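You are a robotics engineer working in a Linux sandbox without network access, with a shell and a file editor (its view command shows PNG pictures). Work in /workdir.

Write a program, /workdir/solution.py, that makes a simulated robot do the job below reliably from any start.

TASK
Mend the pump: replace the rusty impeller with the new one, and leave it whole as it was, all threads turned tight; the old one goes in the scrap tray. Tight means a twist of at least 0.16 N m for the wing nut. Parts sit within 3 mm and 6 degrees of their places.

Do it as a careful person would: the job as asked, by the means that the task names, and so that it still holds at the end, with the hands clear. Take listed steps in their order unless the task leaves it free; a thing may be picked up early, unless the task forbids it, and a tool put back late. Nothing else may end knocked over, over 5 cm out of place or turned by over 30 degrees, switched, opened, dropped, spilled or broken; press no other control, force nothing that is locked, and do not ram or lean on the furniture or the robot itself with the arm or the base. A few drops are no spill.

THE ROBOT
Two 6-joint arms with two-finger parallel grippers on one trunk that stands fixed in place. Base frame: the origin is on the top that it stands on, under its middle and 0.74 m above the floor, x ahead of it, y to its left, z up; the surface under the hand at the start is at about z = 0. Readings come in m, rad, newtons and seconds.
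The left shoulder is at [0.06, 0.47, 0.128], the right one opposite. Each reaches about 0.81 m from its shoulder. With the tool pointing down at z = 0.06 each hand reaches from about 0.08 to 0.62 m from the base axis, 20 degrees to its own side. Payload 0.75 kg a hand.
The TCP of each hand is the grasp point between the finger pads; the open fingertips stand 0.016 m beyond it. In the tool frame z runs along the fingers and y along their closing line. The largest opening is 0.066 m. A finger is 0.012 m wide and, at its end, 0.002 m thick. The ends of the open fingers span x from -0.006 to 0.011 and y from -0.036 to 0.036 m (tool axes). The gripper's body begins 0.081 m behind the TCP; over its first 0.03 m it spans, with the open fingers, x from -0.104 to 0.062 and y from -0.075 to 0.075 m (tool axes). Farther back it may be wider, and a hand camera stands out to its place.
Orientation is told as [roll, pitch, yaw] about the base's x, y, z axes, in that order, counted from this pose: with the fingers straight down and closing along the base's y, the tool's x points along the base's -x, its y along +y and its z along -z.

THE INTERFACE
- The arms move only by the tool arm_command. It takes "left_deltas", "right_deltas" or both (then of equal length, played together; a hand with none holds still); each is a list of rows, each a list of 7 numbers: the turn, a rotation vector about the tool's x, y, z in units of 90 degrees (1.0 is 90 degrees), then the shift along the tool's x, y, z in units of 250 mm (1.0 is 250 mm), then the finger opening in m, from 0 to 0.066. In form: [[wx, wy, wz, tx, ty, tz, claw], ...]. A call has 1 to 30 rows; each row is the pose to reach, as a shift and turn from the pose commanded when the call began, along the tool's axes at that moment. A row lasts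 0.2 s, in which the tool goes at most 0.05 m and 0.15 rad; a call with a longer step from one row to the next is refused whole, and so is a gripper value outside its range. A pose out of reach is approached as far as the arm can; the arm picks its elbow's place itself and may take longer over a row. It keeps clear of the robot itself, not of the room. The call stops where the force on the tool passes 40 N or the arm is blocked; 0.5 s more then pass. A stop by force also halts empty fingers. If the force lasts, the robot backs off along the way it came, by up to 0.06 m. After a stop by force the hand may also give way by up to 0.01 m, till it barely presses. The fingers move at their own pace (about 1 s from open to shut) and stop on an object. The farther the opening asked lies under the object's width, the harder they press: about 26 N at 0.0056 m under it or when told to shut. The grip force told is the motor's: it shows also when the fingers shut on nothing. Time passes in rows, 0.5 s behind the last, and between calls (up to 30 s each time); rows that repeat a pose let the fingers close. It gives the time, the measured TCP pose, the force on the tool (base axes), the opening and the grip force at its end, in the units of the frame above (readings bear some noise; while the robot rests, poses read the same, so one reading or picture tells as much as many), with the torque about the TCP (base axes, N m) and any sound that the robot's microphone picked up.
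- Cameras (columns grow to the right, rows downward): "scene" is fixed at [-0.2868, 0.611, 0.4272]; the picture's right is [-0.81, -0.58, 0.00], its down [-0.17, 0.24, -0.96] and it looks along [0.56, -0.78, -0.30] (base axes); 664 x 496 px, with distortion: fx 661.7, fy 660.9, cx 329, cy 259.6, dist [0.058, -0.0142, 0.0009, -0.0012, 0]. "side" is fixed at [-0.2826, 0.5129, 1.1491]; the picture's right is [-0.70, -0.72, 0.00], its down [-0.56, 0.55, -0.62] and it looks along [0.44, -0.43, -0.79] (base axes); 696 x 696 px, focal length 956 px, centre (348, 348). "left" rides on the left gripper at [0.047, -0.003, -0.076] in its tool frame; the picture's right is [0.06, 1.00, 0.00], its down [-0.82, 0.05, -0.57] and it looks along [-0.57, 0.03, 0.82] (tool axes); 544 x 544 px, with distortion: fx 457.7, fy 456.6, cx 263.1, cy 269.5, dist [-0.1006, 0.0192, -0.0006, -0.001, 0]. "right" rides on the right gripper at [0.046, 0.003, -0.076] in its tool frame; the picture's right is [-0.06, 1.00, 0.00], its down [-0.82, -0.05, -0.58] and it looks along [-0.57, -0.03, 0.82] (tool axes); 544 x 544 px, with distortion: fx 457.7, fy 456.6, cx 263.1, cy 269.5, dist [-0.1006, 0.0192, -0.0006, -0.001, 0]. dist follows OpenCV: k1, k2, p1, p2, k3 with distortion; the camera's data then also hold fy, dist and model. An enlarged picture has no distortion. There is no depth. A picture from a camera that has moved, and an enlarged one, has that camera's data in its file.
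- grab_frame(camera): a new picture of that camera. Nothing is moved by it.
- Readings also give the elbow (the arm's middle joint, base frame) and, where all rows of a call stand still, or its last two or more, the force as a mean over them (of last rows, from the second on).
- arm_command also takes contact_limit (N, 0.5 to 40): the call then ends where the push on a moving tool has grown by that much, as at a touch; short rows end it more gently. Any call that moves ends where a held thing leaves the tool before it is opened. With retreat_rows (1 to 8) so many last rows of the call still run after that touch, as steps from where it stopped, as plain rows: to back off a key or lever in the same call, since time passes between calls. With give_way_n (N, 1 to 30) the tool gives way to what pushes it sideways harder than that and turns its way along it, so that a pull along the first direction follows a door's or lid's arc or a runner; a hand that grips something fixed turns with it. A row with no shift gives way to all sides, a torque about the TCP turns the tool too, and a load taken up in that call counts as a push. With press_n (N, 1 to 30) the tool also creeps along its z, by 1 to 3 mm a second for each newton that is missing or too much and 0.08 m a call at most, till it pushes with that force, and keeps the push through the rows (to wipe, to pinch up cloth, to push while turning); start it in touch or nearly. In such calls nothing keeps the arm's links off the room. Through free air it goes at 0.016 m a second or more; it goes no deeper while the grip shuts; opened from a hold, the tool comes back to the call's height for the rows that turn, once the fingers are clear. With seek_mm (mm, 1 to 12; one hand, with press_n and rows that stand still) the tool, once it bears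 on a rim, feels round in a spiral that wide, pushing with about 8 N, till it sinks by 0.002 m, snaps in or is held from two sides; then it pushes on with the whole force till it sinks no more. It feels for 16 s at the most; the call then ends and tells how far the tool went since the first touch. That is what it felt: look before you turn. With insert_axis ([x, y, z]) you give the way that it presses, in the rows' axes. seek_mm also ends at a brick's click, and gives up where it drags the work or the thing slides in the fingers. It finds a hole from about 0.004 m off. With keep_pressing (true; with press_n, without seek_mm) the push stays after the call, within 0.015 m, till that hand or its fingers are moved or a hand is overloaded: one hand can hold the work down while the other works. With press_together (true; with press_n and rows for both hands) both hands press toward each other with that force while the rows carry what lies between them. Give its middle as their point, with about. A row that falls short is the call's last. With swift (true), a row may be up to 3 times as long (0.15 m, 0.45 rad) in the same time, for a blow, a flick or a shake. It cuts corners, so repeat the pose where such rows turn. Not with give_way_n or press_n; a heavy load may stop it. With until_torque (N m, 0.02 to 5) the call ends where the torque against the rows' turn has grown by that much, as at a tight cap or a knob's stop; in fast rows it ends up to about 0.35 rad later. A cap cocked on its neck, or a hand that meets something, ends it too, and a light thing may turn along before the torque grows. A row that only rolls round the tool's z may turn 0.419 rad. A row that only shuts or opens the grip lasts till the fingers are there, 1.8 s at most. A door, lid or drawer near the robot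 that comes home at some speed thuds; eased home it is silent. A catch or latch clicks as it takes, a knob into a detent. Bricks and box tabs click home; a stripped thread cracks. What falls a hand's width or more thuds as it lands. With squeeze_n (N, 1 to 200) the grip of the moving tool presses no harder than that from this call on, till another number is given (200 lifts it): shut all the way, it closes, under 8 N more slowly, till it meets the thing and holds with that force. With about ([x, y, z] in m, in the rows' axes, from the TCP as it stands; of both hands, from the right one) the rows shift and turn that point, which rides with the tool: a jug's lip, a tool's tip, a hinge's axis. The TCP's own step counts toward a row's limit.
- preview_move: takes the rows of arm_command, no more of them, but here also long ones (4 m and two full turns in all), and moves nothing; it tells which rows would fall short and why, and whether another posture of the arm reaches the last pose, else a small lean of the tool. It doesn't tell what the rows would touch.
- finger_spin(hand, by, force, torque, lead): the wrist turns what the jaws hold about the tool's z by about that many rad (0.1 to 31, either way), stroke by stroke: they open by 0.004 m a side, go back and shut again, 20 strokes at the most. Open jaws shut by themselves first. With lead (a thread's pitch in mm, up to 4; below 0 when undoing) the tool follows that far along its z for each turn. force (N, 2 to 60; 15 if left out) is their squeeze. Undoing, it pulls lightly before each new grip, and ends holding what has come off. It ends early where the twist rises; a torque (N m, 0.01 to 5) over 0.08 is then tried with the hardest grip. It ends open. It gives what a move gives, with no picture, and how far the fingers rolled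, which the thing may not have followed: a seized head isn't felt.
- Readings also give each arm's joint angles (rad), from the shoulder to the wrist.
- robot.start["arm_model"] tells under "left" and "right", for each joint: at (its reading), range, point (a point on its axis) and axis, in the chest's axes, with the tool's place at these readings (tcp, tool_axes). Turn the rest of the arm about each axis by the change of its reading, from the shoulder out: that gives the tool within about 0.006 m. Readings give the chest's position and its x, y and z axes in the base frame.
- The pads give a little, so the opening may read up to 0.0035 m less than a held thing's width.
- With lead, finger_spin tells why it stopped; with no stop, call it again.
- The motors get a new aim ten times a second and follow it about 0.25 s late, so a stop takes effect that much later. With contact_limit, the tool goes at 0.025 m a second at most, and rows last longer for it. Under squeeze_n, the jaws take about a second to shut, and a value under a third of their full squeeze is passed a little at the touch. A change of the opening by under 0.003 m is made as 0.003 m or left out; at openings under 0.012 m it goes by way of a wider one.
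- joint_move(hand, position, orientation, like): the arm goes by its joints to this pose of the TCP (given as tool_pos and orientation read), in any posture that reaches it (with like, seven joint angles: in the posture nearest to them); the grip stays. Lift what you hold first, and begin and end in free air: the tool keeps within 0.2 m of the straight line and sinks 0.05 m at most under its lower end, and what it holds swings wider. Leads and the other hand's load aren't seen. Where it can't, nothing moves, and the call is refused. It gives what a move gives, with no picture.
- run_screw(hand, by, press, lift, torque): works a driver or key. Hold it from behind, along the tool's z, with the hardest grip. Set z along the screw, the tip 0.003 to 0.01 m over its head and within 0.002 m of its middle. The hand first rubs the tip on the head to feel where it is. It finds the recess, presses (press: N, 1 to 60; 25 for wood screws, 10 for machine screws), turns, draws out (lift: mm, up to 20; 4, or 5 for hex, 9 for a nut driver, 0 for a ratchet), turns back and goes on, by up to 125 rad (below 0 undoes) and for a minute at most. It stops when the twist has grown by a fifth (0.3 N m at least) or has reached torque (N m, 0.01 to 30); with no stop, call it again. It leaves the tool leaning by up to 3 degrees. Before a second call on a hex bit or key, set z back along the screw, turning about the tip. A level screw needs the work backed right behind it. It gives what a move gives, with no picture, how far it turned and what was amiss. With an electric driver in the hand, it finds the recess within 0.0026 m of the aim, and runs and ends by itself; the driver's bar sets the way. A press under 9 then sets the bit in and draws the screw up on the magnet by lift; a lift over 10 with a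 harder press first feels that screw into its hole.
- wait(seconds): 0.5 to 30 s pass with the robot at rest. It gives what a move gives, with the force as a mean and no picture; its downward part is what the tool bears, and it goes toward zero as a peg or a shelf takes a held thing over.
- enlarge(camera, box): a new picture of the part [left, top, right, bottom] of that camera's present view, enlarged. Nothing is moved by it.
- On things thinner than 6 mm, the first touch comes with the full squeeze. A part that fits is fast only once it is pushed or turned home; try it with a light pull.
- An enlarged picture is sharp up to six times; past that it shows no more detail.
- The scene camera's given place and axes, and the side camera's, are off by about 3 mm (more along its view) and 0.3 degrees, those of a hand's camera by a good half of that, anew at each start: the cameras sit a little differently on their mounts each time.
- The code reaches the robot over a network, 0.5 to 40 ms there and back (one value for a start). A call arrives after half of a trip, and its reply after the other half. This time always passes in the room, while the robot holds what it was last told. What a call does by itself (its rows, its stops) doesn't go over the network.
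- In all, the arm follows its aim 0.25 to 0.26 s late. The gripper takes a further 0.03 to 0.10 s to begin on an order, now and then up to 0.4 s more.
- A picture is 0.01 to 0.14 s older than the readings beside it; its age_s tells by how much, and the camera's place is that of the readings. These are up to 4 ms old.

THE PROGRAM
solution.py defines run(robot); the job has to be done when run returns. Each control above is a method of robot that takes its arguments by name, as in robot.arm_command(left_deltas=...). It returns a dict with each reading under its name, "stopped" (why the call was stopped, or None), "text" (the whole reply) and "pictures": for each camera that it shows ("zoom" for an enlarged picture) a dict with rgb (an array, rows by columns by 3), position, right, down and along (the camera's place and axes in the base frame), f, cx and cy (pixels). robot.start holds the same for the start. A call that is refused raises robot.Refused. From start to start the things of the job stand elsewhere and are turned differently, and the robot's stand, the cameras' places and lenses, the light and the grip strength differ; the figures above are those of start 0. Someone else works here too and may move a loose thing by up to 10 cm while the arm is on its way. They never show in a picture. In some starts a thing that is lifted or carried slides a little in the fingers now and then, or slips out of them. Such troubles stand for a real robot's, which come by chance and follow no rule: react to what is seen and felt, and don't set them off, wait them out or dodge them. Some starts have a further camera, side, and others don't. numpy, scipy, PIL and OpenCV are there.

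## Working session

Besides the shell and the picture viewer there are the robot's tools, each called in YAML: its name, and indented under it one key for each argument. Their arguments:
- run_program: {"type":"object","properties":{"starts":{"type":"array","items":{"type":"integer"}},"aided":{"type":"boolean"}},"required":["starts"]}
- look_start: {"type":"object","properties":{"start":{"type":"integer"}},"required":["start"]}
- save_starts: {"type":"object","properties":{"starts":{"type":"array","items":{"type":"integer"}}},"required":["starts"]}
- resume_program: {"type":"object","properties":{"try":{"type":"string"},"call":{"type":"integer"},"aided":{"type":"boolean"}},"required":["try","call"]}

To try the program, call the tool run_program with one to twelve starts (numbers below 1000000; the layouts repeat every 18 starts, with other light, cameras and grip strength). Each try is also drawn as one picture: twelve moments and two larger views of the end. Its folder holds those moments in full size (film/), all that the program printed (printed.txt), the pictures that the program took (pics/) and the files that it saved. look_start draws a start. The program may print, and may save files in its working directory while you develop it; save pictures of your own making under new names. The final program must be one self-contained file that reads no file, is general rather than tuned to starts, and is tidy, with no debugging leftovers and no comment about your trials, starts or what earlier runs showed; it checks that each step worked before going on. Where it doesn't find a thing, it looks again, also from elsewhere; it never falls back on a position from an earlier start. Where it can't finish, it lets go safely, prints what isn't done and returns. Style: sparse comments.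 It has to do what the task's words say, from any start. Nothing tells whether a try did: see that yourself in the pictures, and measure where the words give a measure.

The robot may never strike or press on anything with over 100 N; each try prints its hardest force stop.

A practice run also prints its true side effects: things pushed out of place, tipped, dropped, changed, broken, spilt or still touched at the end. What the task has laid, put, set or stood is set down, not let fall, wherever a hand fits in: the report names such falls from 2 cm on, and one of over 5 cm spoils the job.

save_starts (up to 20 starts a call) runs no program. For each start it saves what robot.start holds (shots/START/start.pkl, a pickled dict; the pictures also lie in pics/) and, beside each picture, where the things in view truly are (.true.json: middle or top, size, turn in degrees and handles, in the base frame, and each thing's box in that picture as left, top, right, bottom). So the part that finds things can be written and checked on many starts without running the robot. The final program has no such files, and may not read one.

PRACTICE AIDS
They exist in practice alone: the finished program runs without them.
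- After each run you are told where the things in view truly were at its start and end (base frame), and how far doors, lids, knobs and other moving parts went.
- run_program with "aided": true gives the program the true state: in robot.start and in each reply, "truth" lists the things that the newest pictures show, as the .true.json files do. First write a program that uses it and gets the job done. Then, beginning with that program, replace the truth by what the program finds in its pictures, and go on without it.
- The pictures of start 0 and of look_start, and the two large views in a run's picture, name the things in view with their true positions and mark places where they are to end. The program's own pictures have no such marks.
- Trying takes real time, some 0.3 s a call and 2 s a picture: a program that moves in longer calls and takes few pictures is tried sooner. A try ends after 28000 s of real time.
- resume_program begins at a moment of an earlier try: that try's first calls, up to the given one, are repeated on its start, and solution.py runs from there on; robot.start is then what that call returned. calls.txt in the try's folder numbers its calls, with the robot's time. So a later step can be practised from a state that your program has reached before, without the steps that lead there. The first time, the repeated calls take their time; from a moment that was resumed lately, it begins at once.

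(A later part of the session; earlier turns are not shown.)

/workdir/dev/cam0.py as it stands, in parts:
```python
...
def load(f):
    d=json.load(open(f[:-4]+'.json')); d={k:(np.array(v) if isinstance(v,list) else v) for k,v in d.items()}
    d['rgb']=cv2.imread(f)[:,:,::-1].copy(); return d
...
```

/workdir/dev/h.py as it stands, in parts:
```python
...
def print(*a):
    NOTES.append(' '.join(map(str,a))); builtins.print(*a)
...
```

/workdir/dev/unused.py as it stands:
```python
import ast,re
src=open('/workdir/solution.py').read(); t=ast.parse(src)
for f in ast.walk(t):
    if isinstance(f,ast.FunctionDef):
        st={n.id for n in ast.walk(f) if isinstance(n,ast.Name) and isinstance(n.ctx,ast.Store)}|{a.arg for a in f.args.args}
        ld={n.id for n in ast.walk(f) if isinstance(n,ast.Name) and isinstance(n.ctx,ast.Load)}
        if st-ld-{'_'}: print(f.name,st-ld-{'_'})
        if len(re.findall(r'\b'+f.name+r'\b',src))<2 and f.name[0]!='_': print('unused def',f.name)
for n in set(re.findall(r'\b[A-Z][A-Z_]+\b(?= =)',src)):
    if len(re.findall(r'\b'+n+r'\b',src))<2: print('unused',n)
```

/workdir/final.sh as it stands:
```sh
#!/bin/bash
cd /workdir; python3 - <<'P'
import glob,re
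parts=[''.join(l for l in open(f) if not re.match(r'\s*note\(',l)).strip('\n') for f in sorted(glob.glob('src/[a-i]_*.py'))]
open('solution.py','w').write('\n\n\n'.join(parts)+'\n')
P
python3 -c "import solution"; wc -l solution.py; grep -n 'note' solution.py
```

```bash
cd /workdir && for d in runs/062_start3 runs/062_start5 runs/062_start245 runs/062_start16; do echo "== $d"; awk '/==== s5/,/==== s6/' $d/notes.txt | cut -c1-200; done
```

```text
== runs/062_start3
[251] ==== s5, t=362
[255] seat rusty impeller score 0.31 share 0.96 [ 0.5 -0.1 -0.7  0.6  0.1  0.2] | true [ 0.5 -0.1 -0.7  0.6  0.1  0.2] tilt 0
[266] impeller at 0.0007
[267] shut rusty impeller 0.0171
[277] rocked 0.0056 [2.3 0.1 4.1 2.4 1.5 0.2] 3.4249 6.7916
[290] impeller at 0.0009
[291] shut rusty impeller 0.0174
[314] rocked 0.0105 [ 2.2  2.7  8.9 -2.6 -1.4  0.2] 4.0666 7.2845
[316] STOP stopped in row 1 (left hand): the held thing left the tool; the comman
While trying to put the rusty impeller in the scrap tray: the rusty impeller slipped out of the fingers
[317] ==== t317, t=430
[317] fell rusty impeller at [309500. -10100. 118400.] pump [312400.  -7800. 100000.]
[322] inspect scrap tray score 0.47 share 0.94 [ 0.   0.3 -0.2  0.   0.  87.3] | true [-0.9  0.5  0.  -0.1  0.   0.3] tilt 0
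[324] anyhow rusty impeller score 0.33 share 0.94 [ 20.4  17.7  -3.6 -10.8 -39.5  64.6] | mid [0.6 0.2 1.3] lean 39 tilt 40 z 106
[326] anyhow rusty impeller score 0.28 share 0.98 [  8.8   2.8  16.1 -11.1 -41.1  64.1] | mid [ 0.8  0.1 -0.2] lean 40 tilt 40 z 106
[328] anyhow rusty impeller score 0.36 share 0.95 [  7.9   1.8  19.7  28.  -29.6 -51.1] | mid [ 0.2 -0.6  1.7] lean 39 tilt 40 z 106
[330] anyhow rusty impeller score 0.31 share 0.95 [  8.8   3.4  16.4  26.2 -29.1 -51.1] | mid [0.8 0.5 0.7] lean 38 tilt 40 z 106
[330] room 0.0146
[330] plan 0.3595 left 0.0180 0.0320 [-0.  -0.1 -1. ] 0.0001
[334] last look rusty impeller score 0.32 share 0.88 [-0.  -0.   0.8  1.9 -1.5  0.1] | mid [0.5 0.1 1.2] lean 40 tilt 40 z 106
[339] shut rusty impeller 0.0168
[342] stand up rusty impeller [ 1.2 -1.1  0.3  0.2 -0.2 -0.3] 2.3293 [-0.2 -0.6 -0.8] [222.  177.8   0. ]
[346] inspect rusty impeller score 0.33 share 1.00 [ 1.6 -1.3  0.3  0.   0.   0.7] | true [-1.7 -0.7  0.3  0.   0.1  0.7] tilt 0
[346] anyhow rusty impeller score 0.33 share 1.00 [ 1.6 -1.2  0.3  0.4  0.2 60.5] | mid [-1.7 -0.7  0.3] lean 0 tilt 0 z 14
[346] room 0.0521
[351] last look rusty impeller score 0.29 share 0.97 [-0.6 -0.5  0.1  0.   0.   0.7] | true [-2.3 -1.2  0.4  0.   0.   1.3] tilt 0
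[355] shut rusty impeller 0.0168
[357] grip rusty impeller score 0.27 share 0.75 [ 0.2 -0.1  0.1  0.5  0.4 -0.1] | true [-1.4 -0.5  0.6  0.3  0.8  1.3] tilt 0
[359] inspect scrap tray score 0.47 share 0.45 [-0.5  0.3 -0.1 -0.   0.  87.4] | true [-1.5  0.8 -0.1 -0.  -0.   0.3] tilt 0
[361] grip rusty impeller score 0.26 share 0.75 [-0.1 -0.   0.3 -0.2 -0.2  0.1] | true [-1.5 -0.1  0.7 -0.  -0.5  1.1] tilt 1
[361] tray scrap tray score 0.39 share 0.39 [-0.4 -0.1 -0.   0.   0.   0.1] | true [-1.8  0.7 -0.1 -0.   0.   0.4] tilt 0
[363] set down rusty impeller [-0.4 -0.5  0.2  0.1 -0.2 -0.3]
[369] inspect scrap tray score 0.50 share 0.91 [ 0.1  0.2 -0.1  0.   0.  87.3] | true [-1.3  1.  -0.1 -0.  -0.   0.3] tilt 0
[371] inspect rusty impeller score 0.30 share 1.00 [-0.   0.1  0.2  0.   0.  14.8] | true [-1.2  0.3  0.2 -0.   0.1  0.8] tilt 0
[371] ==== s6, t=528
== runs/062_start5
[264] ==== s5, t=374
[268] seat rusty impeller score 0.34 share 0.93 [ 0.3  0.1 -1.1  0.5 -0.   0.1] | true [ 0.3  0.1 -1.1  0.5 -0.   0.4] tilt 0
[284] impeller at 0.0006
[285] shut rusty impeller 0.0173
[298] rocked 0.0055 [-1.6  0.6  3.5 -2.3 -1.5 -0.2] 5.8825 7.1092
[313] impeller at 0.0032
[314] shut rusty impeller 0.0171
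[327] rocked 0.0055 [-4.9 -1.6  6.3 -2.2 -1.1 -0.4] 5.7864 5.4300
[328] STOP stopped in row 2 (left hand): the held thing left the tool; the comman
While trying to put the rusty impeller in the scrap tray: the rusty impeller slipped out of the fingers
[329] ==== t329, t=441
[334] seat rusty impeller score 0.33 share 1.00 [ 0.  -0.2  3.6 -1.2  1.9  0.1] | true [ 0.  -0.2 -0.4 -1.1  1.9  0.3] tilt 2
[343] impeller at 0.0052
[344] shut rusty impeller 0.0173
[360] rocked 0.0056 [-1.1 -2.   8.1  2.9  1.1 -0.3] 7.1841 6.0426
[368] impeller at 0.0084
[369] shut rusty impeller 0.0171
[383] STOP stopped in row 2 (left hand): the held thing left the tool; the comman
While trying to put the rusty impeller in the scrap tray: the rusty impeller slipped out of the fingers
[384] ==== t384, t=498
[389] seat rusty impeller score 0.26 share 1.00 [-0.3 -0.1 11.4  0.9  1.9  1. ] | mid [-0.9  0.7  0.3] lean 2 tilt 6 z 105
[400] impeller at 0.0117
[401] shut rusty impeller 0.0173
[409] rocked 0.0205 [ 2.1 -7.7 29.2 -0.1 -0.5 -0.3] 3.7204 7.8952
[411] grip rusty impeller score 0.30 share 0.77 [-0.5 -0.5  0.3 -0.1 -1.   2. ] | true [-0.1 -0.3  0.9  0.3 -1.5  2.1] tilt 2
[413] inspect scrap tray score 0.49 share 0.50 [  0.1   0.3  -0.7  -0.    0.  -81.6] | true [ 0.1  0.8  0.5 -0.   0.   0.4] tilt 0
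[415] grip rusty impeller score 0.29 share 0.76 [-0.2  0.  -0.7  0.2 -0.   2.5] | true [-0.1  0.3  1.4  0.3 -0.1  0.3] tilt 0
[415] tray scrap tray score 0.44 share 0.42 [ 0.2 -0.2  0.3  0.  -0.  -0. ] | true [ 0.2  0.6  0.9  0.  -0.   0.3] tilt 0
[417] set down rusty impeller [ 0.8 -1.9  0.8 -0.2 -0.4  0.1]
[423] inspect scrap tray score 0.49 share 1.00 [  0.6   0.8   0.6   0.1  -0.1 -81.7] | true [ 0.7  1.6  1.1  0.  -0.1  0.3] tilt 0
[425] inspect rusty impeller score 0.33 share 1.00 [  0.1   0.2   1.    0.1   0.  -10.2] | true [ 0.3  0.1  1.   0.1 -0.  -0.2] tilt 0
[425] ==== s6, t=549
== runs/062_start245
[272] ==== s5, t=374
[276] seat rusty impeller score 0.31 share 0.97 [ 0.5  0.1 -0.9  0.8  0.   0.3] | true [ 0.5  0.1 -0.9  0.8  0.   0.4] tilt 0
[287] impeller at 0.0011
[288] shut rusty impeller 0.0170
[296] rocked 0.0062 [ 0.4 -0.8  4.6  2.2  0.8 -0.3] 3.3148 8.9798
[304] impeller at 0.0056
[305] shut rusty impeller 0.0170
[311] rocked 0.0058 [ 0.7 -1.   7.8  2.3  0.8 -0.1] 3.6723 8.6661
[324] impeller at 0.0008
[325] shut rusty impeller 0.0170
[345] rocked 0.0106 [ 0.9 -1.3  9.1  2.5  0.8 -0.1] 3.7720 8.5908
[358] impeller at 0.0009
[359] shut rusty impeller 0.0170
[387] rocked 0.0155 [ 1.4 -1.8 13.9  2.6  0.9 -0. ] 2.0981 8.2960
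[396] impeller at 0.0131
[397] shut rusty impeller 0.0170
[401] rocked 0.0194 [  4.1 -10.2  28.9  -0.8  -0.1   0.1] 3.8000 8.7080
[403] grip rusty impeller score 0.28 share 0.77 [-0.2 -0.2  0.   0.   0.1  0.3] | true [-0.2 -0.6  0.4  0.   0.2  0.4] tilt 0
[405] inspect scrap tray score 0.50 share 0.42 [ 3.7 -2.2 -0.5  0.   0.  60.3] | true [-2.1  0.4 -0.1 -0.  -0.   0.3] tilt 0
[407] grip rusty impeller score 0.27 share 0.77 [-0.  -0.   0.  -0.  -0.   0.2] | true [-2.   0.7  0.3  0.1  0.3  0.7] tilt 0
[407] tray scrap tray score 0.38 share 0.35 [-0.1  0.2  0.2  0.   0.  -0.1] | true [-2.3  0.5  0.1 -0.   0.   0.2] tilt 0
[409] set down rusty impeller [ 1.1 -1.2  0.1  0.  -0.1  0.1]
[415] inspect scrap tray score 0.47 share 0.96 [-0.1  0.5 -0.2  0.   0.  60.3] | true [-2.2  0.9 -0.4 -0.1 -0.   0.3] tilt 0
[417] inspect rusty impeller score 0.35 share 1.00 [  0.1   0.1   0.3   0.    0.  -31.9] | true [-2.2  0.7  0.3  0.   0.   0.1] tilt 0
[417] ==== s6, t=523
== runs/062_start16
[273] ==== s5, t=386
[277] seat rusty impeller score 0.31 share 0.94 [ 0.3  0.2 -0.8  0.7  0.2 -0. ] | true [ 0.3  0.2 -0.8  0.7  0.2  0. ] tilt 0
[288] impeller at 0.0008
[289] shut rusty impeller 0.0173
[293] rocked 0.0056 [ 0.2 -0.9  3.9  2.1  1.  -0.1] 3.3729 7.0853
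[305] impeller at 0.0010
[306] shut rusty impeller 0.0173
[326] rocked 0.0110 [-1.  -2.2  9.2  2.8  1.5 -0.2] 3.1642 5.9918
[333] impeller at 0.0109
[334] shut rusty impeller 0.0173
[340] rocked 0.0205 [ 3.  -8.9 28.1  0.2 -0.2 -0.2] 3.0281 7.3075
[342] grip rusty impeller score 0.28 share 0.77 [-0.3 -0.2 -0.3  0.2 -0.4  3.6] | true [-0.   0.3  0.7  0.5 -0.6  1.5] tilt 1
[344] inspect scrap tray score 0.55 share 0.56 [-0.5  0.3 -2.  -0.  -0.  -7.7] | true [-0.4 -0.5 -0.5  0.  -0.   0.2] tilt 0
[346] grip rusty impeller score 0.28 share 0.77 [ 0.   0.   0.2  0.4 -0.1 -0. ] | true [ 0.7 -0.4  1.5  0.3 -0.2  1.5] tilt 0
[346] tray scrap tray score 0.38 share 0.49 [ 1.4 -0.3  0.8  0.  -0.   0.2] | true [ 1.1 -0.8  0.3  0.   0.   0.5] tilt 0
[348] set down rusty impeller [-0.3 -2.6  1.3 -0.2 -0.2  0.2]
[354] inspect scrap tray score 0.50 share 0.93 [ 0.9  0.1  1.3 -0.  -0.  -7.7] | true [ 0.6 -0.3  0.7  0.  -0.   0.3] tilt 0
[356] inspect rusty impeller score 0.34 share 1.00 [-0.5 -0.   1.2 -0.   0.  19.6] | true [ 0.8 -0.8  1.2 -0.   0.   0.6] tilt 0
[356] ==== s6, t=481
```

```bash
cd /workdir && cat dev/lg.py; cat dev/slips.py; for d in runs/*_start3 runs/*_start5 runs/*_start21 runs/*_start23; do [ -f $d/notes.txt ] && { echo "== $d"; grep -E "impeller at|While" $d/notes.txt | sed 's/^\[\([0-9]*\)\] impeller at/\1:/' | tr '\n' ' '; echo; }; done
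```

```text
import pickle,numpy as np,sys,glob
np.set_printoptions(linewidth=200,suppress=True,precision=1)
L,k=pickle.load(open(glob.glob('/workdir/runs/%s*/pics.pkl'%sys.argv[1])[0],'rb')); a,b=map(int,sys.argv[2:4])
std=('stopped','text','time_s','chest position','chest axes','n','k','control','pose','stops so far')
for e in k['log']:
    if a<=e['n']<=b:
        for s in ('left','right'):
            if s+'_deltas' in e['k']:
                r=np.array(e['k'][s+'_deltas'][-1]); P=e['pose'][s]
                extra={x:y for x,y in e.items() if x not in std and not x.startswith(('left_','right_','left joints allow','right joints allow'))}
                print(e['n'],s[0],len(e['k'][s+'_deltas']),'d',r[3:6]*250,r[:3]*90,'at',P[:3,3]*1e3,'yaw %.1f'%np.degrees(np.arctan2(-P[0,1],P[1,1])),'F',e[s+'_contact_force'],'Tz',e[s+'_torque'][2],'w %.1f'%(e[s+'_width']*1e3),str(extra)[:200] if extra else '')
        if e['control']!='arm_command': print(e['n'],e['control'])
import pickle,glob,numpy as np,re
np.set_printoptions(linewidth=200,suppress=True,precision=0)
n=0
for d in sorted(glob.glob('/workdir/runs/0[2-9]*')):
    try: L,k=pickle.load(open(d+'/pics.pkl','rb'))
    except Exception as e: continue
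    log=k.get('log') if isinstance(k,dict) else None
    if not log or log[0]['n']>5: continue
    n+=1
    for i,e in enumerate(log):
        if e['stopped'] and 'left the tool' in e['stopped'] and 'pose' in e and e['pose']:
            s=list(e['pose'])[0]; p=log[i-1]; r=np.array(e['k'][s+'_deltas'])
            j=i
            while j and not (log[j-1][s+'_width']>log[j][s+'_width']+0.005 and j<i): j-=1
            print(d[-11:],e['n'],s,e['stopped'][11:18],'of',len(r),'w before %.1f'%(p[s+'_width']*1e3),'at',e['pose'][s][:3,3]*1e3,'from pump',(e['pose'][s][:2,3]-k['pump'][:2,3])*1e3,'t since grip %.1f'%(e['time_s']-log[j]['time_s']),'moved',(np.array(e[s+'_tool_pos'])-log[j][s+'_tool_pos'])*1e3)
print(n,'runs')
== runs/034_start3
295: 0.0003 365: 0.0011 
== runs/039_start3
While trying to take off the left wing nut: the left wing nut slipped out of the fingers 313: 0.0008 335: 0.0006 353: 0.0060 377: 0.0009 393: 0.0062 410: 0.0116 While trying to fit the new impeller: the new impeller slipped out of the fingers fell new impeller at [311.1  -6.3 110.9] pump [312.4  -7.8 100. ] While trying to fit the new impeller: the new impeller slipped out of the fingers fell new impeller at [ 390.4 -114.8  122.8] pump [312.4  -7.8 100. ] While trying to fit the new impeller: the new impeller slipped out of the fingers fell new impeller at [310.3  -5.6 123.8] pump [312.4  -7.8 100. ] 
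== runs/062_start3
266: 0.0007 290: 0.0009 While trying to put the rusty impeller in the scrap tray: the rusty impeller slipped out of the fingers [317] fell rusty impeller at [309500. -10100. 118400.] pump [312400.  -7800. 100000.] 
== runs/034_start5
279: 0.0002 310: 0.0025 338: 0.0052 361: 0.0059 383: 0.0099 466: 0.0002 
== runs/039_start5
While trying to take off the cover: the cover slipped out of the fingers While trying to take off the cover: the fingers missed the cover 341: 0.0005 373: 0.0023 399: 0.0035 423: 0.0059 447: 0.0075 472: 0.0106 While trying to fit the new impeller: the new impeller slipped out of the fingers fell new impeller at [303.   -3.7 126.1] pump [303.7  -3.1 100. ] 
== runs/062_start5
284: 0.0006 313: 0.0032 While trying to put the rusty impeller in the scrap tray: the rusty impeller slipped out of the fingers 343: 0.0052 368: 0.0084 While trying to put the rusty impeller in the scrap tray: the rusty impeller slipped out of the fingers 400: 0.0117 
== runs/036_start21
While trying to take off the cover: the cover slipped out of the fingers While trying to take off the cover: the cover was not found While trying to take off the cover: the cover was not found While trying to take off the cover: the cover was not found 
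== runs/038_start21

== runs/036_start23
283: -0.0001 307: 0.0014 335: 0.0046 361: 0.0060 While trying to put the rusty impeller in the scrap tray: the rusty impeller slipped out of the fingers 395: 0.0104 
```

```bash
cd /workdir && python3 - <<'P'
import pickle,numpy as np
np.set_printoptions(suppress=True,precision=1,linewidth=200)
for run,(a,b) in (('062_start3',(288,318)),('062_start5',(313,330)),('062_start5',(368,385)),('062_start16',(333,342))):
    P,D=pickle.load(open(f'runs/{run}/pics.pkl','rb'))
    print(run)
    for e in D['log']:
        if a<=e['n']<=b and 'pose' in e:
            for s,M in e['pose'].items():
                print(e['n'],s,(M[:3,3]-D['pump'][:3,3])*1e3,np.array(e[s+'_contact_force']),round(e[s+'_width']*1e3,1),e[s+'_grip_force'],(e['stopped'] or '')[:150])
P
```

```text
062_start3
288 left [2.5 1.2 8.4] [-0.1 -2.  11.4] 26.1 0.0 
289 left [2.5 1.2 7.4] [-1.1  1.7 14.2] 26.1 0.3 
290 left [2.5 1.2 7.4] [-1.6  2.  15.3] 26.1 0.1 
291 left [2.8 1.1 7.4] [ 1.5 -2.3 16.4] 17.4 33.1 
292 left [2.4 2.2 7.6] [ 12.2 -20.1  -1.3] 17.4 33.0 
293 left [3.  0.6 9.4] [-10.5  22.6 -10.7] 17.1 32.9 
294 left [2.3 2.3 9.3] [ 11.8 -20.4  -1. ] 17.1 32.7 
295 left [ 3.2  0.7 10.6] [ -9.9  22.2 -11.4] 17.1 32.7 
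296 left [ 2.2  2.2 10.2] [ 10.  -17.1  -2.7] 17.1 33.4 
297 left [ 3.2  0.6 11.8] [ -9.4  18.8 -11.8] 17.1 32.8 
298 left [ 2.3  2.4 11.6] [ 11.9 -18.6  -2.7] 17.1 33.0 
299 left [ 3.1  0.3 12.2] [-10.3  20.6 -11.6] 17.1 33.0 
300 left [ 2.1  2.3 12.2] [  9.7 -18.1  -1. ] 17.1 32.8 
301 left [ 3.   0.4 13.4] [-11.1  22.  -10.4] 17.1 32.8 
302 left [ 2.4  2.4 13.2] [  9.8 -16.2   0. ] 17.1 33.3 
303 left [ 3.4  0.1 13.9] [ -9.8  21.7 -10.8] 17.1 32.8 
304 left [ 2.4  2.4 13.8] [ 10.4 -17.5  -1.1] 17.1 33.0 
305 left [ 3.1  0.4 14.8] [ -9.7  21.7 -10.6] 17.1 33.3 
306 left [ 2.2  2.5 14.8] [  9.5 -17.1  -2.9] 17.1 32.8 
307 left [ 3.2  0.1 15.6] [ -9.6  20.7 -10.5] 17.1 33.1 
308 left [ 2.2  2.6 15.7] [ 10.4 -16.4  -0.1] 17.1 33.4 
309 left [ 3.3  0.3 16.5] [-10.3  22.3 -10.5] 17.1 32.9 
310 left [ 2.4  2.6 16.2] [ 10.5 -14.4  -0.7] 17.1 33.1 
311 left [ 3.4  0.3 17.1] [ -9.7  21.3 -10.8] 17.1 33.0 
312 left [ 2.2  2.6 16.9] [  9.8 -16.4  -0.9] 17.1 33.6 
313 left [ 3.2  0.2 17.8] [-11.2  21.2 -10. ] 17.1 33.0 
314 left [ 2.2  2.7 17.9] [  9.3 -16.9  -0.4] 17.1 32.8 
315 left [ 0.7 -0.8 38.9] [-3.5  8.2 -3.1] 18.0 1.1 
316 left [ 0.4 -0.3 46.8] [ 1.3 -3.   1.1] 0.0 24.5 stopped in row 1 (left hand): the held thing left the tool; the commanded pose is now the measured one
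318 left [ 0.5  0.  89.5] [-4.5  8.8 -3.5] 0.0 24.4 
062_start5
313 left [-3.1 -2.1  9.7] [-0.9  1.2  6.6] 26.2 0.1 
314 left [-2.9 -1.7  9.8] [ 0.3 -2.1  8.6] 17.1 33.2 
315 left [-3.7 -0.9  9.7] [  9.  -20.2  -1.9] 17.3 33.4 
316 left [-2.8 -2.2 10.4] [-15.7  31.1 -11.2] 17.3 32.7 
317 left [-3.8 -0.8 11. ] [  6.1 -15.9  -0.4] 16.9 33.0 
318 left [-2.9 -2.4 11.3] [-15.7  28.4 -12.1] 16.9 33.0 
319 left [-4.2 -1.2 12.1] [  6.7 -15.1  -2.4] 16.7 33.1 
320 left [-3.4 -2.6 12.2] [-14.6  24.3 -11. ] 16.7 32.8 
321 left [-4.3 -1.1 12.4] [  4.9 -12.2  -0.7] 16.7 33.2 
322 left [-3.3 -2.8 12.8] [-13.7  23.8 -11.9] 16.7 33.2 
323 left [-4.3 -1.  13.3] [  5.4 -13.   -0.8] 16.7 33.1 
324 left [-3.6 -2.8 13.6] [-12.8  21.1 -14.5] 16.7 33.1 
325 left [-4.5 -1.4 13.9] [  5.1 -11.5  -1.3] 16.5 33.0 
326 left [-3.4 -2.9 14.6] [-13.5  22.7 -14.1] 16.7 32.7 
327 left [-4.9 -1.6 15.3] [  5.1 -13.5  -2.1] 16.1 32.6 
328 left [ 1.2 -2.9 40.3] [-1.8  2.6 -0.3] 0.0 24.1 stopped in row 2 (left hand): the held thing left the tool; the commanded pose is now the measured one
330 left [ 1.  -2.2 84.4] [-4.7 10.1 -3.7] 0.0 24.5 
062_start5
368 left [-3.2 -1.6 14.9] [-0.2  1.   6.6] 26.6 0.7 
369 left [-3.4 -1.3 15.5] [-2.9  4.   5.7] 17.1 32.8 
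370 left [-4.1 -0.5 15.3] [  9.3 -21.   -2.3] 16.9 32.9 
371 left [-3.  -2.5 16.1] [-13.   24.  -12.9] 16.7 32.8 
372 left [-4.2 -0.6 16.3] [  6.6 -17.1  -1.8] 16.7 33.1 
373 left [-3.  -2.7 16.7] [-12.3  20.  -12.9] 16.7 32.7 
374 left [-4.2 -0.7 17. ] [  7.8 -17.4  -2.9] 16.7 32.8 
375 left [-3.  -2.5 17.5] [-13.3  20.5 -13.9] 16.7 32.8 
376 left [-4.3 -0.6 18. ] [  8.8 -20.1  -3.5] 16.7 32.9 
377 left [-3.1 -2.7 18.4] [-11.   19.3 -13.8] 16.7 32.9 
378 left [-4.3 -0.5 18.6] [  7.7 -17.5  -2.7] 16.5 33.0 
379 left [-2.9 -3.1 19.4] [-14.1  23.7 -13.4] 16.5 33.3 
380 left [-4.1 -0.8 19.9] [  6.4 -14.9  -1.2] 16.5 32.6 
381 left [-2.9 -3.1 20.3] [-12.1  22.7 -13.4] 16.5 32.9 
382 left [-4.2 -0.7 20.7] [  6.7 -14.7  -1.1] 16.1 33.1 
383 left [ -2.8 -11.7  31.9] [-1.9  3.9 -1.7] 0.0 25.4 stopped in row 2 (left hand): the held thing left the tool; the commanded pose is now the measured one
385 left [ -3.2 -12.3  75.5] [-4.8  9.2 -2.5] 0.0 25.1 
062_start16
333 left [-1.2 -0.7 17.4] [ 2.7 -3.5  9.1] 26.2 0.3 
334 left [-1.9 -0.5 16.6] [-1.6  2.5  5.2] 17.3 32.6 
335 left [-2.3  0.  16.1] [ 10.1 -20.3  -2.9] 17.3 33.1 
336 left [-1.1 -2.4 18.9] [-13.8  26.2 -11.1] 17.3 32.7 
337 left [-2.5  0.1 19.1] [  9.1 -17.6  -1.8] 17.3 33.4 
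338 left [-1.1 -2.3 23.7] [-12.1  22.1  -7.6] 17.3 33.3 
339 left [-2.6  0.2 23.9] [  6.9 -14.3  -0.6] 17.3 33.1 
340 left [ 3.  -8.9 37.1] [-6.4 10.3 -4. ] 17.3 32.5 
341 left [-0.5 -2.6 41.7] [  6.  -11.6   1.4] 17.3 33.2 
```

```bash
cd /workdir && ./final.sh && python3 dev/unused.py && awk 'length>140' solution.py | wc -l && rm -rf src_062 && cp -r src src_062 && cp solution.py dev/sol_062.py && grep -nE "open\(|pickle|truth\b|import " solution.py
```

```text
1807 solution.py
```

```bash
cd /workdir; python3 dev/unused.py; awk 'length>140' solution.py | wc -l; rm -rf src_062; cp -r src src_062; cp solution.py dev/sol_062.py; grep -nE "open\(|pickle|\"truth\"|import " solution.py; python3 -c "import solution; print(solution.run)"
```

```text
unused def run
0
6:import contextlib
7:import itertools
9:import cv2
10:import numpy as np
11:from scipy.spatial.transform import Rotation
809:    def in_open(self, places, margin=0.01):
959:        places = TABLE[self.in_open(TABLE)][::5]
1061:        places = TABLE[self.in_open(TABLE)]
1101:        if part.model is NUT and not self.in_open(middle, 0.05):
<function run at 0x7fcb596567a0>
```

run_program:
  starts: [300,301,302,303,304,305,306,307,308,309,310,311]

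```text
start 300: the program ran to its end; ended at 1030 s after 806 calls; force stops 0; side effects: none; picture: runs/063_start300/film.png
truly, at the start (base frame, m): new impeller middle [0.332, -0.186, 0.014], turned -106.0 degrees; pump cover middle [0.26, 0.047, 0.109], turned -90.0 degrees; wing nut middle [0.26, 0.105, 0.113], turned -90.0 degrees; wing nut middle [0.26, -0.011, 0.113], turned -90.0 degrees; rusty impeller middle [0.26, 0.047, 0.094], turned -90.0 degrees; scrap top [0.21, 0.21, 0.004], turned 153.0 degrees; scrap tray middle [0.21, 0.21, 0.014], turned 153.0 degrees; pump leaflet middle [0.524, 0.171, 0.133], turned -80.0 degrees
truly, at the end (base frame, m): new impeller middle [0.26, 0.047, 0.094], turned 150.0 degrees; pump cover middle [0.26, 0.047, 0.109], turned -90.0 degrees; wing nut middle [0.26, 0.105, 0.113], turned -71.0 degrees; wing nut middle [0.26, -0.011, 0.113], turned 40.0 degrees; rusty impeller middle [0.21, 0.21, 0.018], turned -84.0 degrees; scrap top [0.21, 0.21, 0.004], turned 153.0 degrees; scrap tray middle [0.21, 0.21, 0.014], turned 153.0 degrees; pump leaflet middle [0.524, 0.171, 0.133], turned -80.0 degrees
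The pump is mended.

start 301: the program ran to its end; ended at 1028 s after 798 calls; force stops 0; side effects: none; picture: runs/063_start301/film.png
truly, at the start (base frame, m): new impeller middle [0.292, -0.136, 0.014], turned -80.0 degrees; pump cover middle [0.31, -0.003, 0.109], turned -90.0 degrees; wing nut middle [0.31, 0.055, 0.113], turned -90.0 degrees; wing nut middle [0.31, -0.061, 0.113], turned -90.0 degrees; scrap top [0.294, 0.17, 0.004], turned -44.0 degrees; scrap tray middle [0.294, 0.17, 0.014], turned -44.0 degrees; pump leaflet middle [0.533, 0.049, 0.133], turned -75.0 degrees
truly, at the end (base frame, m): new impeller middle [0.31, -0.003, 0.094], turned -31.0 degrees; pump cover middle [0.31, -0.003, 0.109], turned -90.0 degrees; wing nut middle [0.31, 0.055, 0.113], turned -81.0 degrees; wing nut middle [0.31, -0.061, 0.113], turned 44.0 degrees; rusty impeller middle [0.295, 0.169, 0.018], turned -74.0 degrees; scrap top [0.294, 0.17, 0.004], turned -44.0 degrees; scrap tray middle [0.294, 0.17, 0.014], turned -44.0 degrees
While trying to take off the left wing nut: the left wing nut slipped out of the fingers
The pump is mended.

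start 302: the program ran to its end; ended at 1031 s after 799 calls; force stops 0; side effects: none; picture: runs/063_start302/film.png
truly, at the start (base frame, m): new impeller middle [0.171, -0.005, 0.014], turned 34.0 degrees; pump cover middle [0.26, -0.053, 0.109], turned -90.0 degrees; wing nut middle [0.26, 0.005, 0.113], turned -90.0 degrees; wing nut middle [0.26, -0.111, 0.113], turned -90.0 degrees; scrap top [0.242, 0.119, 0.004], turned -101.0 degrees; scrap tray middle [0.242, 0.119, 0.014], turned -101.0 degrees; pump leaflet middle [0.537, 0.045, 0.133], turned -89.0 degrees
truly, at the end (base frame, m): new impeller middle [0.26, -0.053, 0.094], turned 89.0 degrees; pump cover middle [0.26, -0.053, 0.109], turned -90.0 degrees; wing nut middle [0.26, 0.005, 0.113], turned -71.0 degrees; wing nut middle [0.26, -0.111, 0.113], turned 36.0 degrees; rusty impeller middle [0.241, 0.117, 0.018], turned -19.0 degrees; scrap top [0.242, 0.119, 0.004], turned -101.0 degrees; scrap tray middle [0.242, 0.119, 0.014], turned -101.0 degrees; tool battery middle [0.28, 0.74, 0.168], turned -90.0 degrees
The pump is mended.

start 303: the program ran to its end; ended at 1025 s after 814 calls; force stops 0; side effects: none; picture: runs/063_start303/film.png
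truly, at the start (base frame, m): new impeller middle [0.351, -0.184, 0.014], turned 114.0 degrees; pump cover middle [0.31, -0.003, 0.109], turned -90.0 degrees; wing nut middle [0.31, 0.055, 0.113], turned -90.0 degrees; wing nut middle [0.31, -0.061, 0.113], turned -90.0 degrees; rusty impeller middle [0.31, -0.003, 0.094], turned -90.0 degrees; scrap top [0.273, 0.158, 0.004], turned -138.0 degrees; scrap tray middle [0.273, 0.158, 0.014], turned -138.0 degrees; pump leaflet middle [0.543, -0.042, 0.133], turned -91.0 degrees
truly, at the end (base frame, m): new impeller middle [0.31, -0.003, 0.094], turned 89.0 degrees; pump cover middle [0.31, -0.003, 0.109], turned -90.0 degrees; wing nut middle [0.31, 0.055, 0.113], turned -67.0 degrees; wing nut middle [0.31, -0.061, 0.113], turned 38.0 degrees; rusty impeller middle [0.275, 0.156, 0.018], turned -130.0 degrees; scrap top [0.273, 0.158, 0.004], turned -138.0 degrees; scrap tray middle [0.273, 0.158, 0.014], turned -138.0 degrees; tool battery middle [0.33, 0.79, 0.168], turned -90.0 degrees
The pump is mended.

start 304: the program ran to its end; ended at 981 s after 752 calls; force stops 0; side effects: none; picture: runs/063_start304/film.png
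truly, at the start (base frame, m): new impeller middle [0.312, -0.116, 0.014], turned -33.0 degrees; pump cover middle [0.31, -0.003, 0.109], turned -90.0 degrees; wing nut middle [0.31, 0.055, 0.113], turned -90.0 degrees; wing nut middle [0.31, -0.061, 0.113], turned -90.0 degrees; rusty impeller middle [0.31, -0.003, 0.094], turned -90.0 degrees; scrap top [0.389, 0.122, 0.004], turned 172.0 degrees; scrap tray middle [0.389, 0.122, 0.014], turned 172.0 degrees; pump leaflet middle [0.611, -0.133, 0.133], turned -85.0 degrees
truly, at the end (base frame, m): new impeller middle [0.31, -0.003, 0.094], turned -91.0 degrees; pump cover middle [0.31, -0.003, 0.109], turned -90.0 degrees; wing nut middle [0.31, 0.055, 0.113], turned -72.0 degrees; wing nut middle [0.31, -0.061, 0.113], turned 33.0 degrees; rusty impeller middle [0.391, 0.123, 0.018], turned -73.0 degrees; scrap top [0.389, 0.122, 0.004], turned 172.0 degrees; scrap tray middle [0.389, 0.122, 0.014], turned 172.0 degrees; tool battery middle [0.33, 0.79, 0.168], turned -90.0 degrees
The pump is mended.

start 305: the program ran to its end; ended at 1049 s after 826 calls; force stops 0; side effects: none; picture: runs/063_start305/film.png
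truly, at the start (base frame, m): new impeller middle [0.202, -0.237, 0.014], turned -44.0 degrees; pump cover middle [0.16, 0.047, 0.109], turned -90.0 degrees; wing nut middle [0.16, 0.105, 0.113], turned -90.0 degrees; wing nut middle [0.16, -0.011, 0.113], turned -90.0 degrees; scrap top [0.164, 0.281, 0.004], turned -76.0 degrees; pump leaflet middle [0.383, 0.071, 0.133], turned -90.0 degrees; scrap tray middle [0.164, 0.281, 0.014], turned -76.0 degrees
truly, at the end (base frame, m): new impeller middle [0.16, 0.047, 0.094], turned -31.0 degrees; pump cover middle [0.16, 0.047, 0.109], turned -90.0 degrees; wing nut middle [0.16, 0.105, 0.113], turned -79.0 degrees; wing nut middle [0.16, -0.011, 0.113], turned 44.0 degrees; rusty impeller middle [0.165, 0.279, 0.018], turned -104.0 degrees; scrap top [0.164, 0.281, 0.004], turned -76.0 degrees; scrap tray middle [0.164, 0.281, 0.014], turned -76.0 degrees; pump leaflet middle [0.383, 0.071, 0.133], turned -90.0 degrees
While trying to put the rusty impeller in the scrap tray: the rusty impeller slipped out of the fingers
The pump is mended.

start 306: the program ran to its end; ended at 1020 s after 795 calls; force stops 0; side effects: none; picture: runs/063_start306/film.png
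truly, at the start (base frame, m): new impeller middle [0.186, -0.137, 0.014], turned 3.0 degrees; pump cover middle [0.31, -0.003, 0.109], turned -90.0 degrees; wing nut middle [0.31, 0.055, 0.113], turned -90.0 degrees; wing nut middle [0.31, -0.061, 0.113], turned -90.0 degrees; rusty impeller middle [0.31, -0.003, 0.094], turned -90.0 degrees; scrap top [0.271, 0.153, 0.004], turned 179.0 degrees; scrap tray middle [0.271, 0.153, 0.014], turned 179.0 degrees; pump leaflet middle [0.614, -0.097, 0.133], turned -93.0 degrees
truly, at the end (base frame, m): new impeller middle [0.31, -0.003, 0.094], turned 30.0 degrees; pump cover middle [0.31, -0.003, 0.109], turned -90.0 degrees; wing nut middle [0.31, 0.055, 0.113], turned -69.0 degrees; wing nut middle [0.31, -0.061, 0.113], turned 36.0 degrees; rusty impeller middle [0.271, 0.153, 0.018], turned -42.0 degrees; scrap top [0.271, 0.153, 0.004], turned 179.0 degrees; scrap tray middle [0.271, 0.153, 0.014], turned 179.0 degrees; tool battery middle [0.33, 0.79, 0.168], turned -90.0 degrees
While trying to fit the cover: the cover is no longer where it was
The pump is mended.

start 307: the program ran to its end; ended at 1085 s after 838 calls; force stops 0; side effects: none; picture: runs/063_start307/film.png
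truly, at the start (base frame, m): new impeller middle [0.395, -0.327, 0.014], turned 28.0 degrees; pump cover middle [0.26, -0.053, 0.109], turned -90.0 degrees; wing nut middle [0.26, 0.005, 0.113], turned -90.0 degrees; wing nut middle [0.26, -0.111, 0.113], turned -90.0 degrees; rusty impeller middle [0.26, -0.053, 0.094], turned -90.0 degrees; scrap top [0.265, 0.163, 0.004], turned -22.0 degrees; scrap tray middle [0.265, 0.163, 0.014], turned -22.0 degrees; pump leaflet middle [0.565, 0.075, 0.133], turned -91.0 degrees
truly, at the end (base frame, m): new impeller middle [0.26, -0.053, 0.094], turned 30.0 degrees; pump cover middle [0.26, -0.053, 0.109], turned -90.0 degrees; wing nut middle [0.26, 0.005, 0.113], turned 24.0 degrees; wing nut middle [0.26, -0.111, 0.113], turned 8.0 degrees; rusty impeller middle [0.266, 0.163, 0.018], turned -7.0 degrees; scrap top [0.265, 0.163, 0.004], turned -22.0 degrees; scrap tray middle [0.265, 0.163, 0.014], turned -22.0 degrees; tool battery middle [0.28, 0.74, 0.168], turned -90.0 degrees
The pump is mended.

start 308: the program ran to its end; ended at 1005 s after 776 calls; force stops 0; side effects: none; picture: runs/063_start308/film.png
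truly, at the start (base frame, m): new impeller middle [0.282, -0.158, 0.014], turned 107.0 degrees; pump cover middle [0.26, -0.053, 0.109], turned -90.0 degrees; wing nut middle [0.26, 0.005, 0.113], turned -90.0 degrees; wing nut middle [0.26, -0.111, 0.113], turned -90.0 degrees; rusty impeller middle [0.26, -0.053, 0.094], turned -90.0 degrees; scrap top [0.171, 0.138, 0.004], turned -105.0 degrees; pump leaflet middle [0.477, -0.063, 0.133], turned -101.0 degrees; scrap tray middle [0.171, 0.138, 0.014], turned -105.0 degrees
truly, at the end (base frame, m): new impeller middle [0.26, -0.053, 0.094], turned 30.0 degrees; pump cover middle [0.26, -0.053, 0.109], turned -90.0 degrees; wing nut middle [0.26, 0.005, 0.113], turned -64.0 degrees; wing nut middle [0.26, -0.111, 0.113], turned 29.0 degrees; rusty impeller middle [0.172, 0.138, 0.018], turned -80.0 degrees; scrap top [0.171, 0.138, 0.004], turned -105.0 degrees; scrap tray middle [0.171, 0.138, 0.014], turned -105.0 degrees; tool battery middle [0.28, 0.74, 0.168], turned -90.0 degrees; pump leaflet middle [0.477, -0.063, 0.133], turned -101.0 degrees
The pump is mended.

start 309: the program ran to its end; ended at 954 s after 733 calls; force stops 0; side effects: none; picture: runs/063_start309/film.png
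truly, at the start (base frame, m): new impeller middle [0.384, -0.203, 0.014], turned 8.0 degrees; pump cover middle [0.31, -0.003, 0.109], turned -90.0 degrees; wing nut middle [0.31, 0.055, 0.113], turned -90.0 degrees; wing nut middle [0.31, -0.061, 0.113], turned -90.0 degrees; rusty impeller middle [0.31, -0.003, 0.094], turned -90.0 degrees; scrap top [0.381, 0.133, 0.004], turned -93.0 degrees; scrap tray middle [0.381, 0.133, 0.014], turned -93.0 degrees; pump leaflet middle [0.605, -0.098, 0.133], turned -96.0 degrees
truly, at the end (base frame, m): new impeller middle [0.31, -0.003, 0.094], turned 29.0 degrees; pump cover middle [0.31, -0.003, 0.109], turned -90.0 degrees; wing nut middle [0.31, 0.055, 0.113], turned -83.0 degrees; wing nut middle [0.31, -0.061, 0.113], turned 36.0 degrees; rusty impeller middle [0.383, 0.133, 0.018], turned -119.0 degrees; scrap top [0.381, 0.133, 0.004], turned -93.0 degrees; scrap tray middle [0.381, 0.133, 0.014], turned -93.0 degrees; tool battery middle [0.33, 0.79, 0.168], turned -90.0 degrees
The pump is mended.

start 310: the program ran to its end; ended at 1012 s after 770 calls; force stops 0; side effects: none; picture: runs/063_start310/film.png
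truly, at the start (base frame, m): new impeller middle [0.199, -0.182, 0.014], turned -134.0 degrees; pump cover middle [0.31, -0.053, 0.109], turned -90.0 degrees; wing nut middle [0.31, 0.005, 0.113], turned -90.0 degrees; wing nut middle [0.31, -0.111, 0.113], turned -90.0 degrees; rusty impeller middle [0.31, -0.053, 0.094], turned -90.0 degrees; scrap top [0.384, 0.069, 0.004], turned -2.0 degrees; scrap tray middle [0.384, 0.069, 0.014], turned -2.0 degrees; pump leaflet middle [0.591, 0.037, 0.133], turned -94.0 degrees
truly, at the end (base frame, m): new impeller middle [0.31, -0.053, 0.094], turned -90.0 degrees; pump cover middle [0.31, -0.053, 0.109], turned -90.0 degrees; wing nut middle [0.31, 0.005, 0.113], turned -73.0 degrees; wing nut middle [0.31, -0.111, 0.113], turned 44.0 degrees; rusty impeller middle [0.385, 0.067, 0.018], turned 30.0 degrees; scrap top [0.384, 0.069, 0.004], turned -2.0 degrees; tool battery middle [0.33, 0.74, 0.168], turned -90.0 degrees; scrap tray middle [0.384, 0.069, 0.014], turned -2.0 degrees
The pump is mended.

start 311: the program ran to its end; ended at 903 s after 681 calls; force stops 0; side effects: none; picture: runs/063_start311/film.png
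truly, at the start (base frame, m): new impeller middle [0.275, -0.156, 0.014], turned -112.0 degrees; pump cover middle [0.31, -0.003, 0.109], turned -90.0 degrees; wing nut middle [0.31, 0.055, 0.113], turned -90.0 degrees; wing nut middle [0.31, -0.061, 0.113], turned -90.0 degrees; rusty impeller middle [0.31, -0.003, 0.094], turned -90.0 degrees; scrap top [0.356, 0.206, 0.004], turned -82.0 degrees; scrap tray middle [0.356, 0.206, 0.014], turned -82.0 degrees; pump leaflet middle [0.592, -0.075, 0.133], turned -79.0 degrees
truly, at the end (base frame, m): new impeller middle [0.31, -0.003, 0.094], turned -91.0 degrees; pump cover middle [0.31, -0.003, 0.109], turned -90.0 degrees; wing nut middle [0.31, 0.055, 0.113], turned -73.0 degrees; wing nut middle [0.31, -0.061, 0.113], turned 33.0 degrees; rusty impeller middle [0.357, 0.205, 0.018], turned -132.0 degrees; scrap top [0.356, 0.206, 0.004], turned -82.0 degrees; scrap tray middle [0.356, 0.206, 0.014], turned -82.0 degrees
The pump is mended.
```

```bash
cd /workdir && ls runs/063_start307 runs/063_start307/film | head -40; ls runs/063_start307/pics | wc -l; tail -130 runs/063_start307/calls.txt | cut -c1-220
```

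```text
runs/063_start307:
calls.txt
film
film.png
pics
printed.txt
solution.py

runs/063_start307/film:
00_0s.png
01_43s.png
02_84s.png
03_139s.png
04_193s.png
05_273s.png
06_376s.png
07_514s.png
08_668s.png
09_823s.png
10_963s.png
11_1085s.png
118
709 895.1 s arm_command
710 897.2 s arm_command
711 898.4 s arm_command
712 899.3 s arm_command
713 900.3 s arm_command
714 901.9 s arm_command
715 904.0 s arm_command
716 905.4 s arm_command
717 907.5 s arm_command
718 908.5 s arm_command
719 909.6 s arm_command
720 912.0 s arm_command
721 912.7 s arm_command
722 913.5 s arm_command
723 914.2 s arm_command
724 915.5 s arm_command
725 917.7 s arm_command
726 918.6 s arm_command
727 919.8 s arm_command
728 921.9 s arm_command
729 922.7 s arm_command
730 923.4 s arm_command
731 924.6 s arm_command
732 926.7 s arm_command
733 927.7 s arm_command
734 928.8 s arm_command
735 931.0 s arm_command
736 932.1 s arm_command
737 934.3 s arm_command
738 935.2 s arm_command
739 936.4 s arm_command
740 938.5 s arm_command
741 939.9 s arm_command
742 942.0 s arm_command
743 943.0 s arm_command
744 944.1 s arm_command
745 946.5 s arm_command
746 947.2 s arm_command
747 947.9 s arm_command
748 948.7 s arm_command
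749 950.0 s arm_command
750 952.3 s arm_command
751 953.2 s arm_command
752 954.4 s arm_command
753 956.7 s arm_command
754 957.5 s arm_command
755 958.2 s arm_command
756 959.0 s arm_command
757 961.0 s arm_command
758 963.2 s arm_command
759 964.1 s arm_command
760 965.3 s arm_command
761 967.4 s arm_command
762 968.2 s arm_command
763 969.3 s arm_command
764 973.0 s arm_command
765 974.0 s arm_command
766 975.1 s arm_command
767 977.3 s arm_command
768 978.6 s arm_command
769 982.4 s arm_command
770 983.4 s arm_command
771 984.5 s arm_command
772 986.6 s arm_command
773 987.8 s arm_command
774 991.5 s arm_command
775 992.5 s arm_command
776 993.7 s arm_command
777 995.8 s arm_command
778 996.6 s arm_command
779 997.3 s arm_command
780 998.0 s arm_command
781 999.2 s arm_command
782 1003.0 s arm_command
783 1003.9 s arm_command
784 1005.0 s arm_command
785 1007.2 s arm_command
786 1008.5 s arm_command
787 1011.0 s arm_command
788 1011.7 s joint_move
789 1012.9 s arm_command
790 1014.0 s arm_command
791 1015.1 s arm_command
792 1016.3 s arm_command
793 1017.5 s arm_command
794 1018.6 s arm_command
795 1019.8 s arm_command
796 1020.7 s arm_command
797 1021.9 s arm_command
798 1023.2 s arm_command
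799 1024.1 s arm_command
800 1027.2 s arm_command
801 1027.2 s grab_frame
802 1028.4 s arm_command
803 1032.6 s arm_command
804 1033.9 s arm_command
805 1034.7 s arm_command
806 1035.5 s arm_command
807 1036.7 s arm_command
808 1038.7 s arm_command
809 1039.4 s joint_move
810 1040.5 s arm_command
811 1041.7 s arm_command
812 1042.8 s arm_command
813 1043.8 s arm_command
814 1045.3 s arm_command
815 1046.7 s arm_command
816 1048.2 s arm_command
817 1051.2 s arm_command
818 1051.2 s grab_frame
819 1052.4 s arm_command
820 1056.3 s arm_command
821 1057.0 s arm_command
822 1058.4 s arm_command
823 1059.1 s arm_command
824 1060.3 s arm_command
825 1061.8 s arm_command
826 1062.5 s joint_move
827 1063.7 s arm_command
828 1064.8 s arm_command
829 1065.8 s arm_command
830 1066.9 s arm_command
831 1068.3 s arm_command
832 1071.8 s arm_command
833 1074.3 s arm_command
834 1074.3 s grab_frame
835 1079.5 s arm_command
836 1079.5 s grab_frame
837 1083.2 s arm_command
838 1084.6 s arm_command
```

View /workdir/runs/063_start307/film.png

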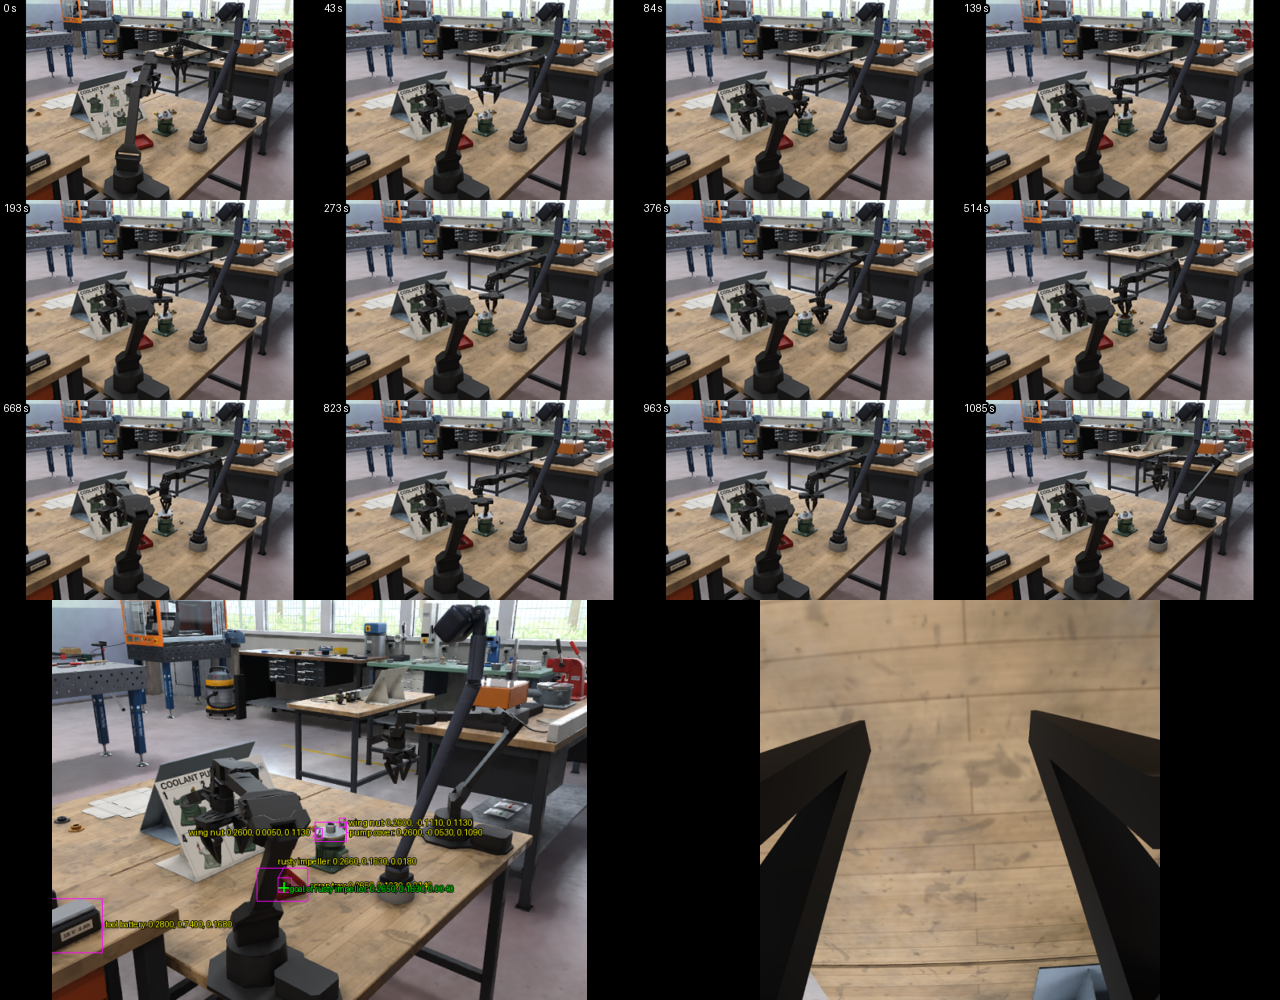

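```bash
cd /workdir && cmp solution.py dev/sol_062.py && cat > solution.py <<'P'
def run(robot):
    s = robot.start
    print(s["time_s"], s["right_torque"], s["right_width"], s["right_orientation"], s["right_tool_pos"])
    r = robot.wait(seconds=2)
    print(r["time_s"], r["right_torque"], r["right_width"], r["right_orientation"])
P
```

```text
(no output)
```

resume_program:
  try: "063_start307"
  call: 829

```text
start 307: the program ran to its end; ended at 1068 s after 1 calls; force stops 0; side effects: cp nut is still touched; picture: runs/064_start307/film.png
truly, at the start (base frame, m): new impeller middle [0.395, -0.327, 0.014], turned 28.0 degrees; pump cover middle [0.26, -0.053, 0.109], turned -90.0 degrees; wing nut middle [0.26, 0.005, 0.113], turned -90.0 degrees; wing nut middle [0.26, -0.111, 0.113], turned -90.0 degrees; rusty impeller middle [0.26, -0.053, 0.094], turned -90.0 degrees; scrap top [0.265, 0.163, 0.004], turned -22.0 degrees; scrap tray middle [0.265, 0.163, 0.014], turned -22.0 degrees; pump leaflet middle [0.565, 0.075, 0.133], turned -91.0 degrees
truly, at the end (base frame, m): new impeller middle [0.26, -0.053, 0.094], turned 30.0 degrees; pump cover middle [0.26, -0.053, 0.109], turned -90.0 degrees; wing nut middle [0.26, 0.005, 0.113], turned 24.0 degrees; wing nut middle [0.26, -0.111, 0.113], turned 8.0 degrees; rusty impeller middle [0.266, 0.163, 0.018], turned -7.0 degrees; scrap top [0.265, 0.163, 0.004], turned -22.0 degrees; scrap tray middle [0.265, 0.163, 0.014], turned -22.0 degrees; pump leaflet middle [0.565, 0.075, 0.133], turned -91.0 degrees; tool battery middle [0.28, 0.74, 0.168], turned -90.0 degrees
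1065.8 [0.18, 0.01, 0.15] 0.0155 [0.019, 0.011, 1.255] [0.2585, -0.1163, 0.1231]
1068.3 [0.17, -0.01, 0.14] 0.0154 [0.019, 0.011, 1.255]
```

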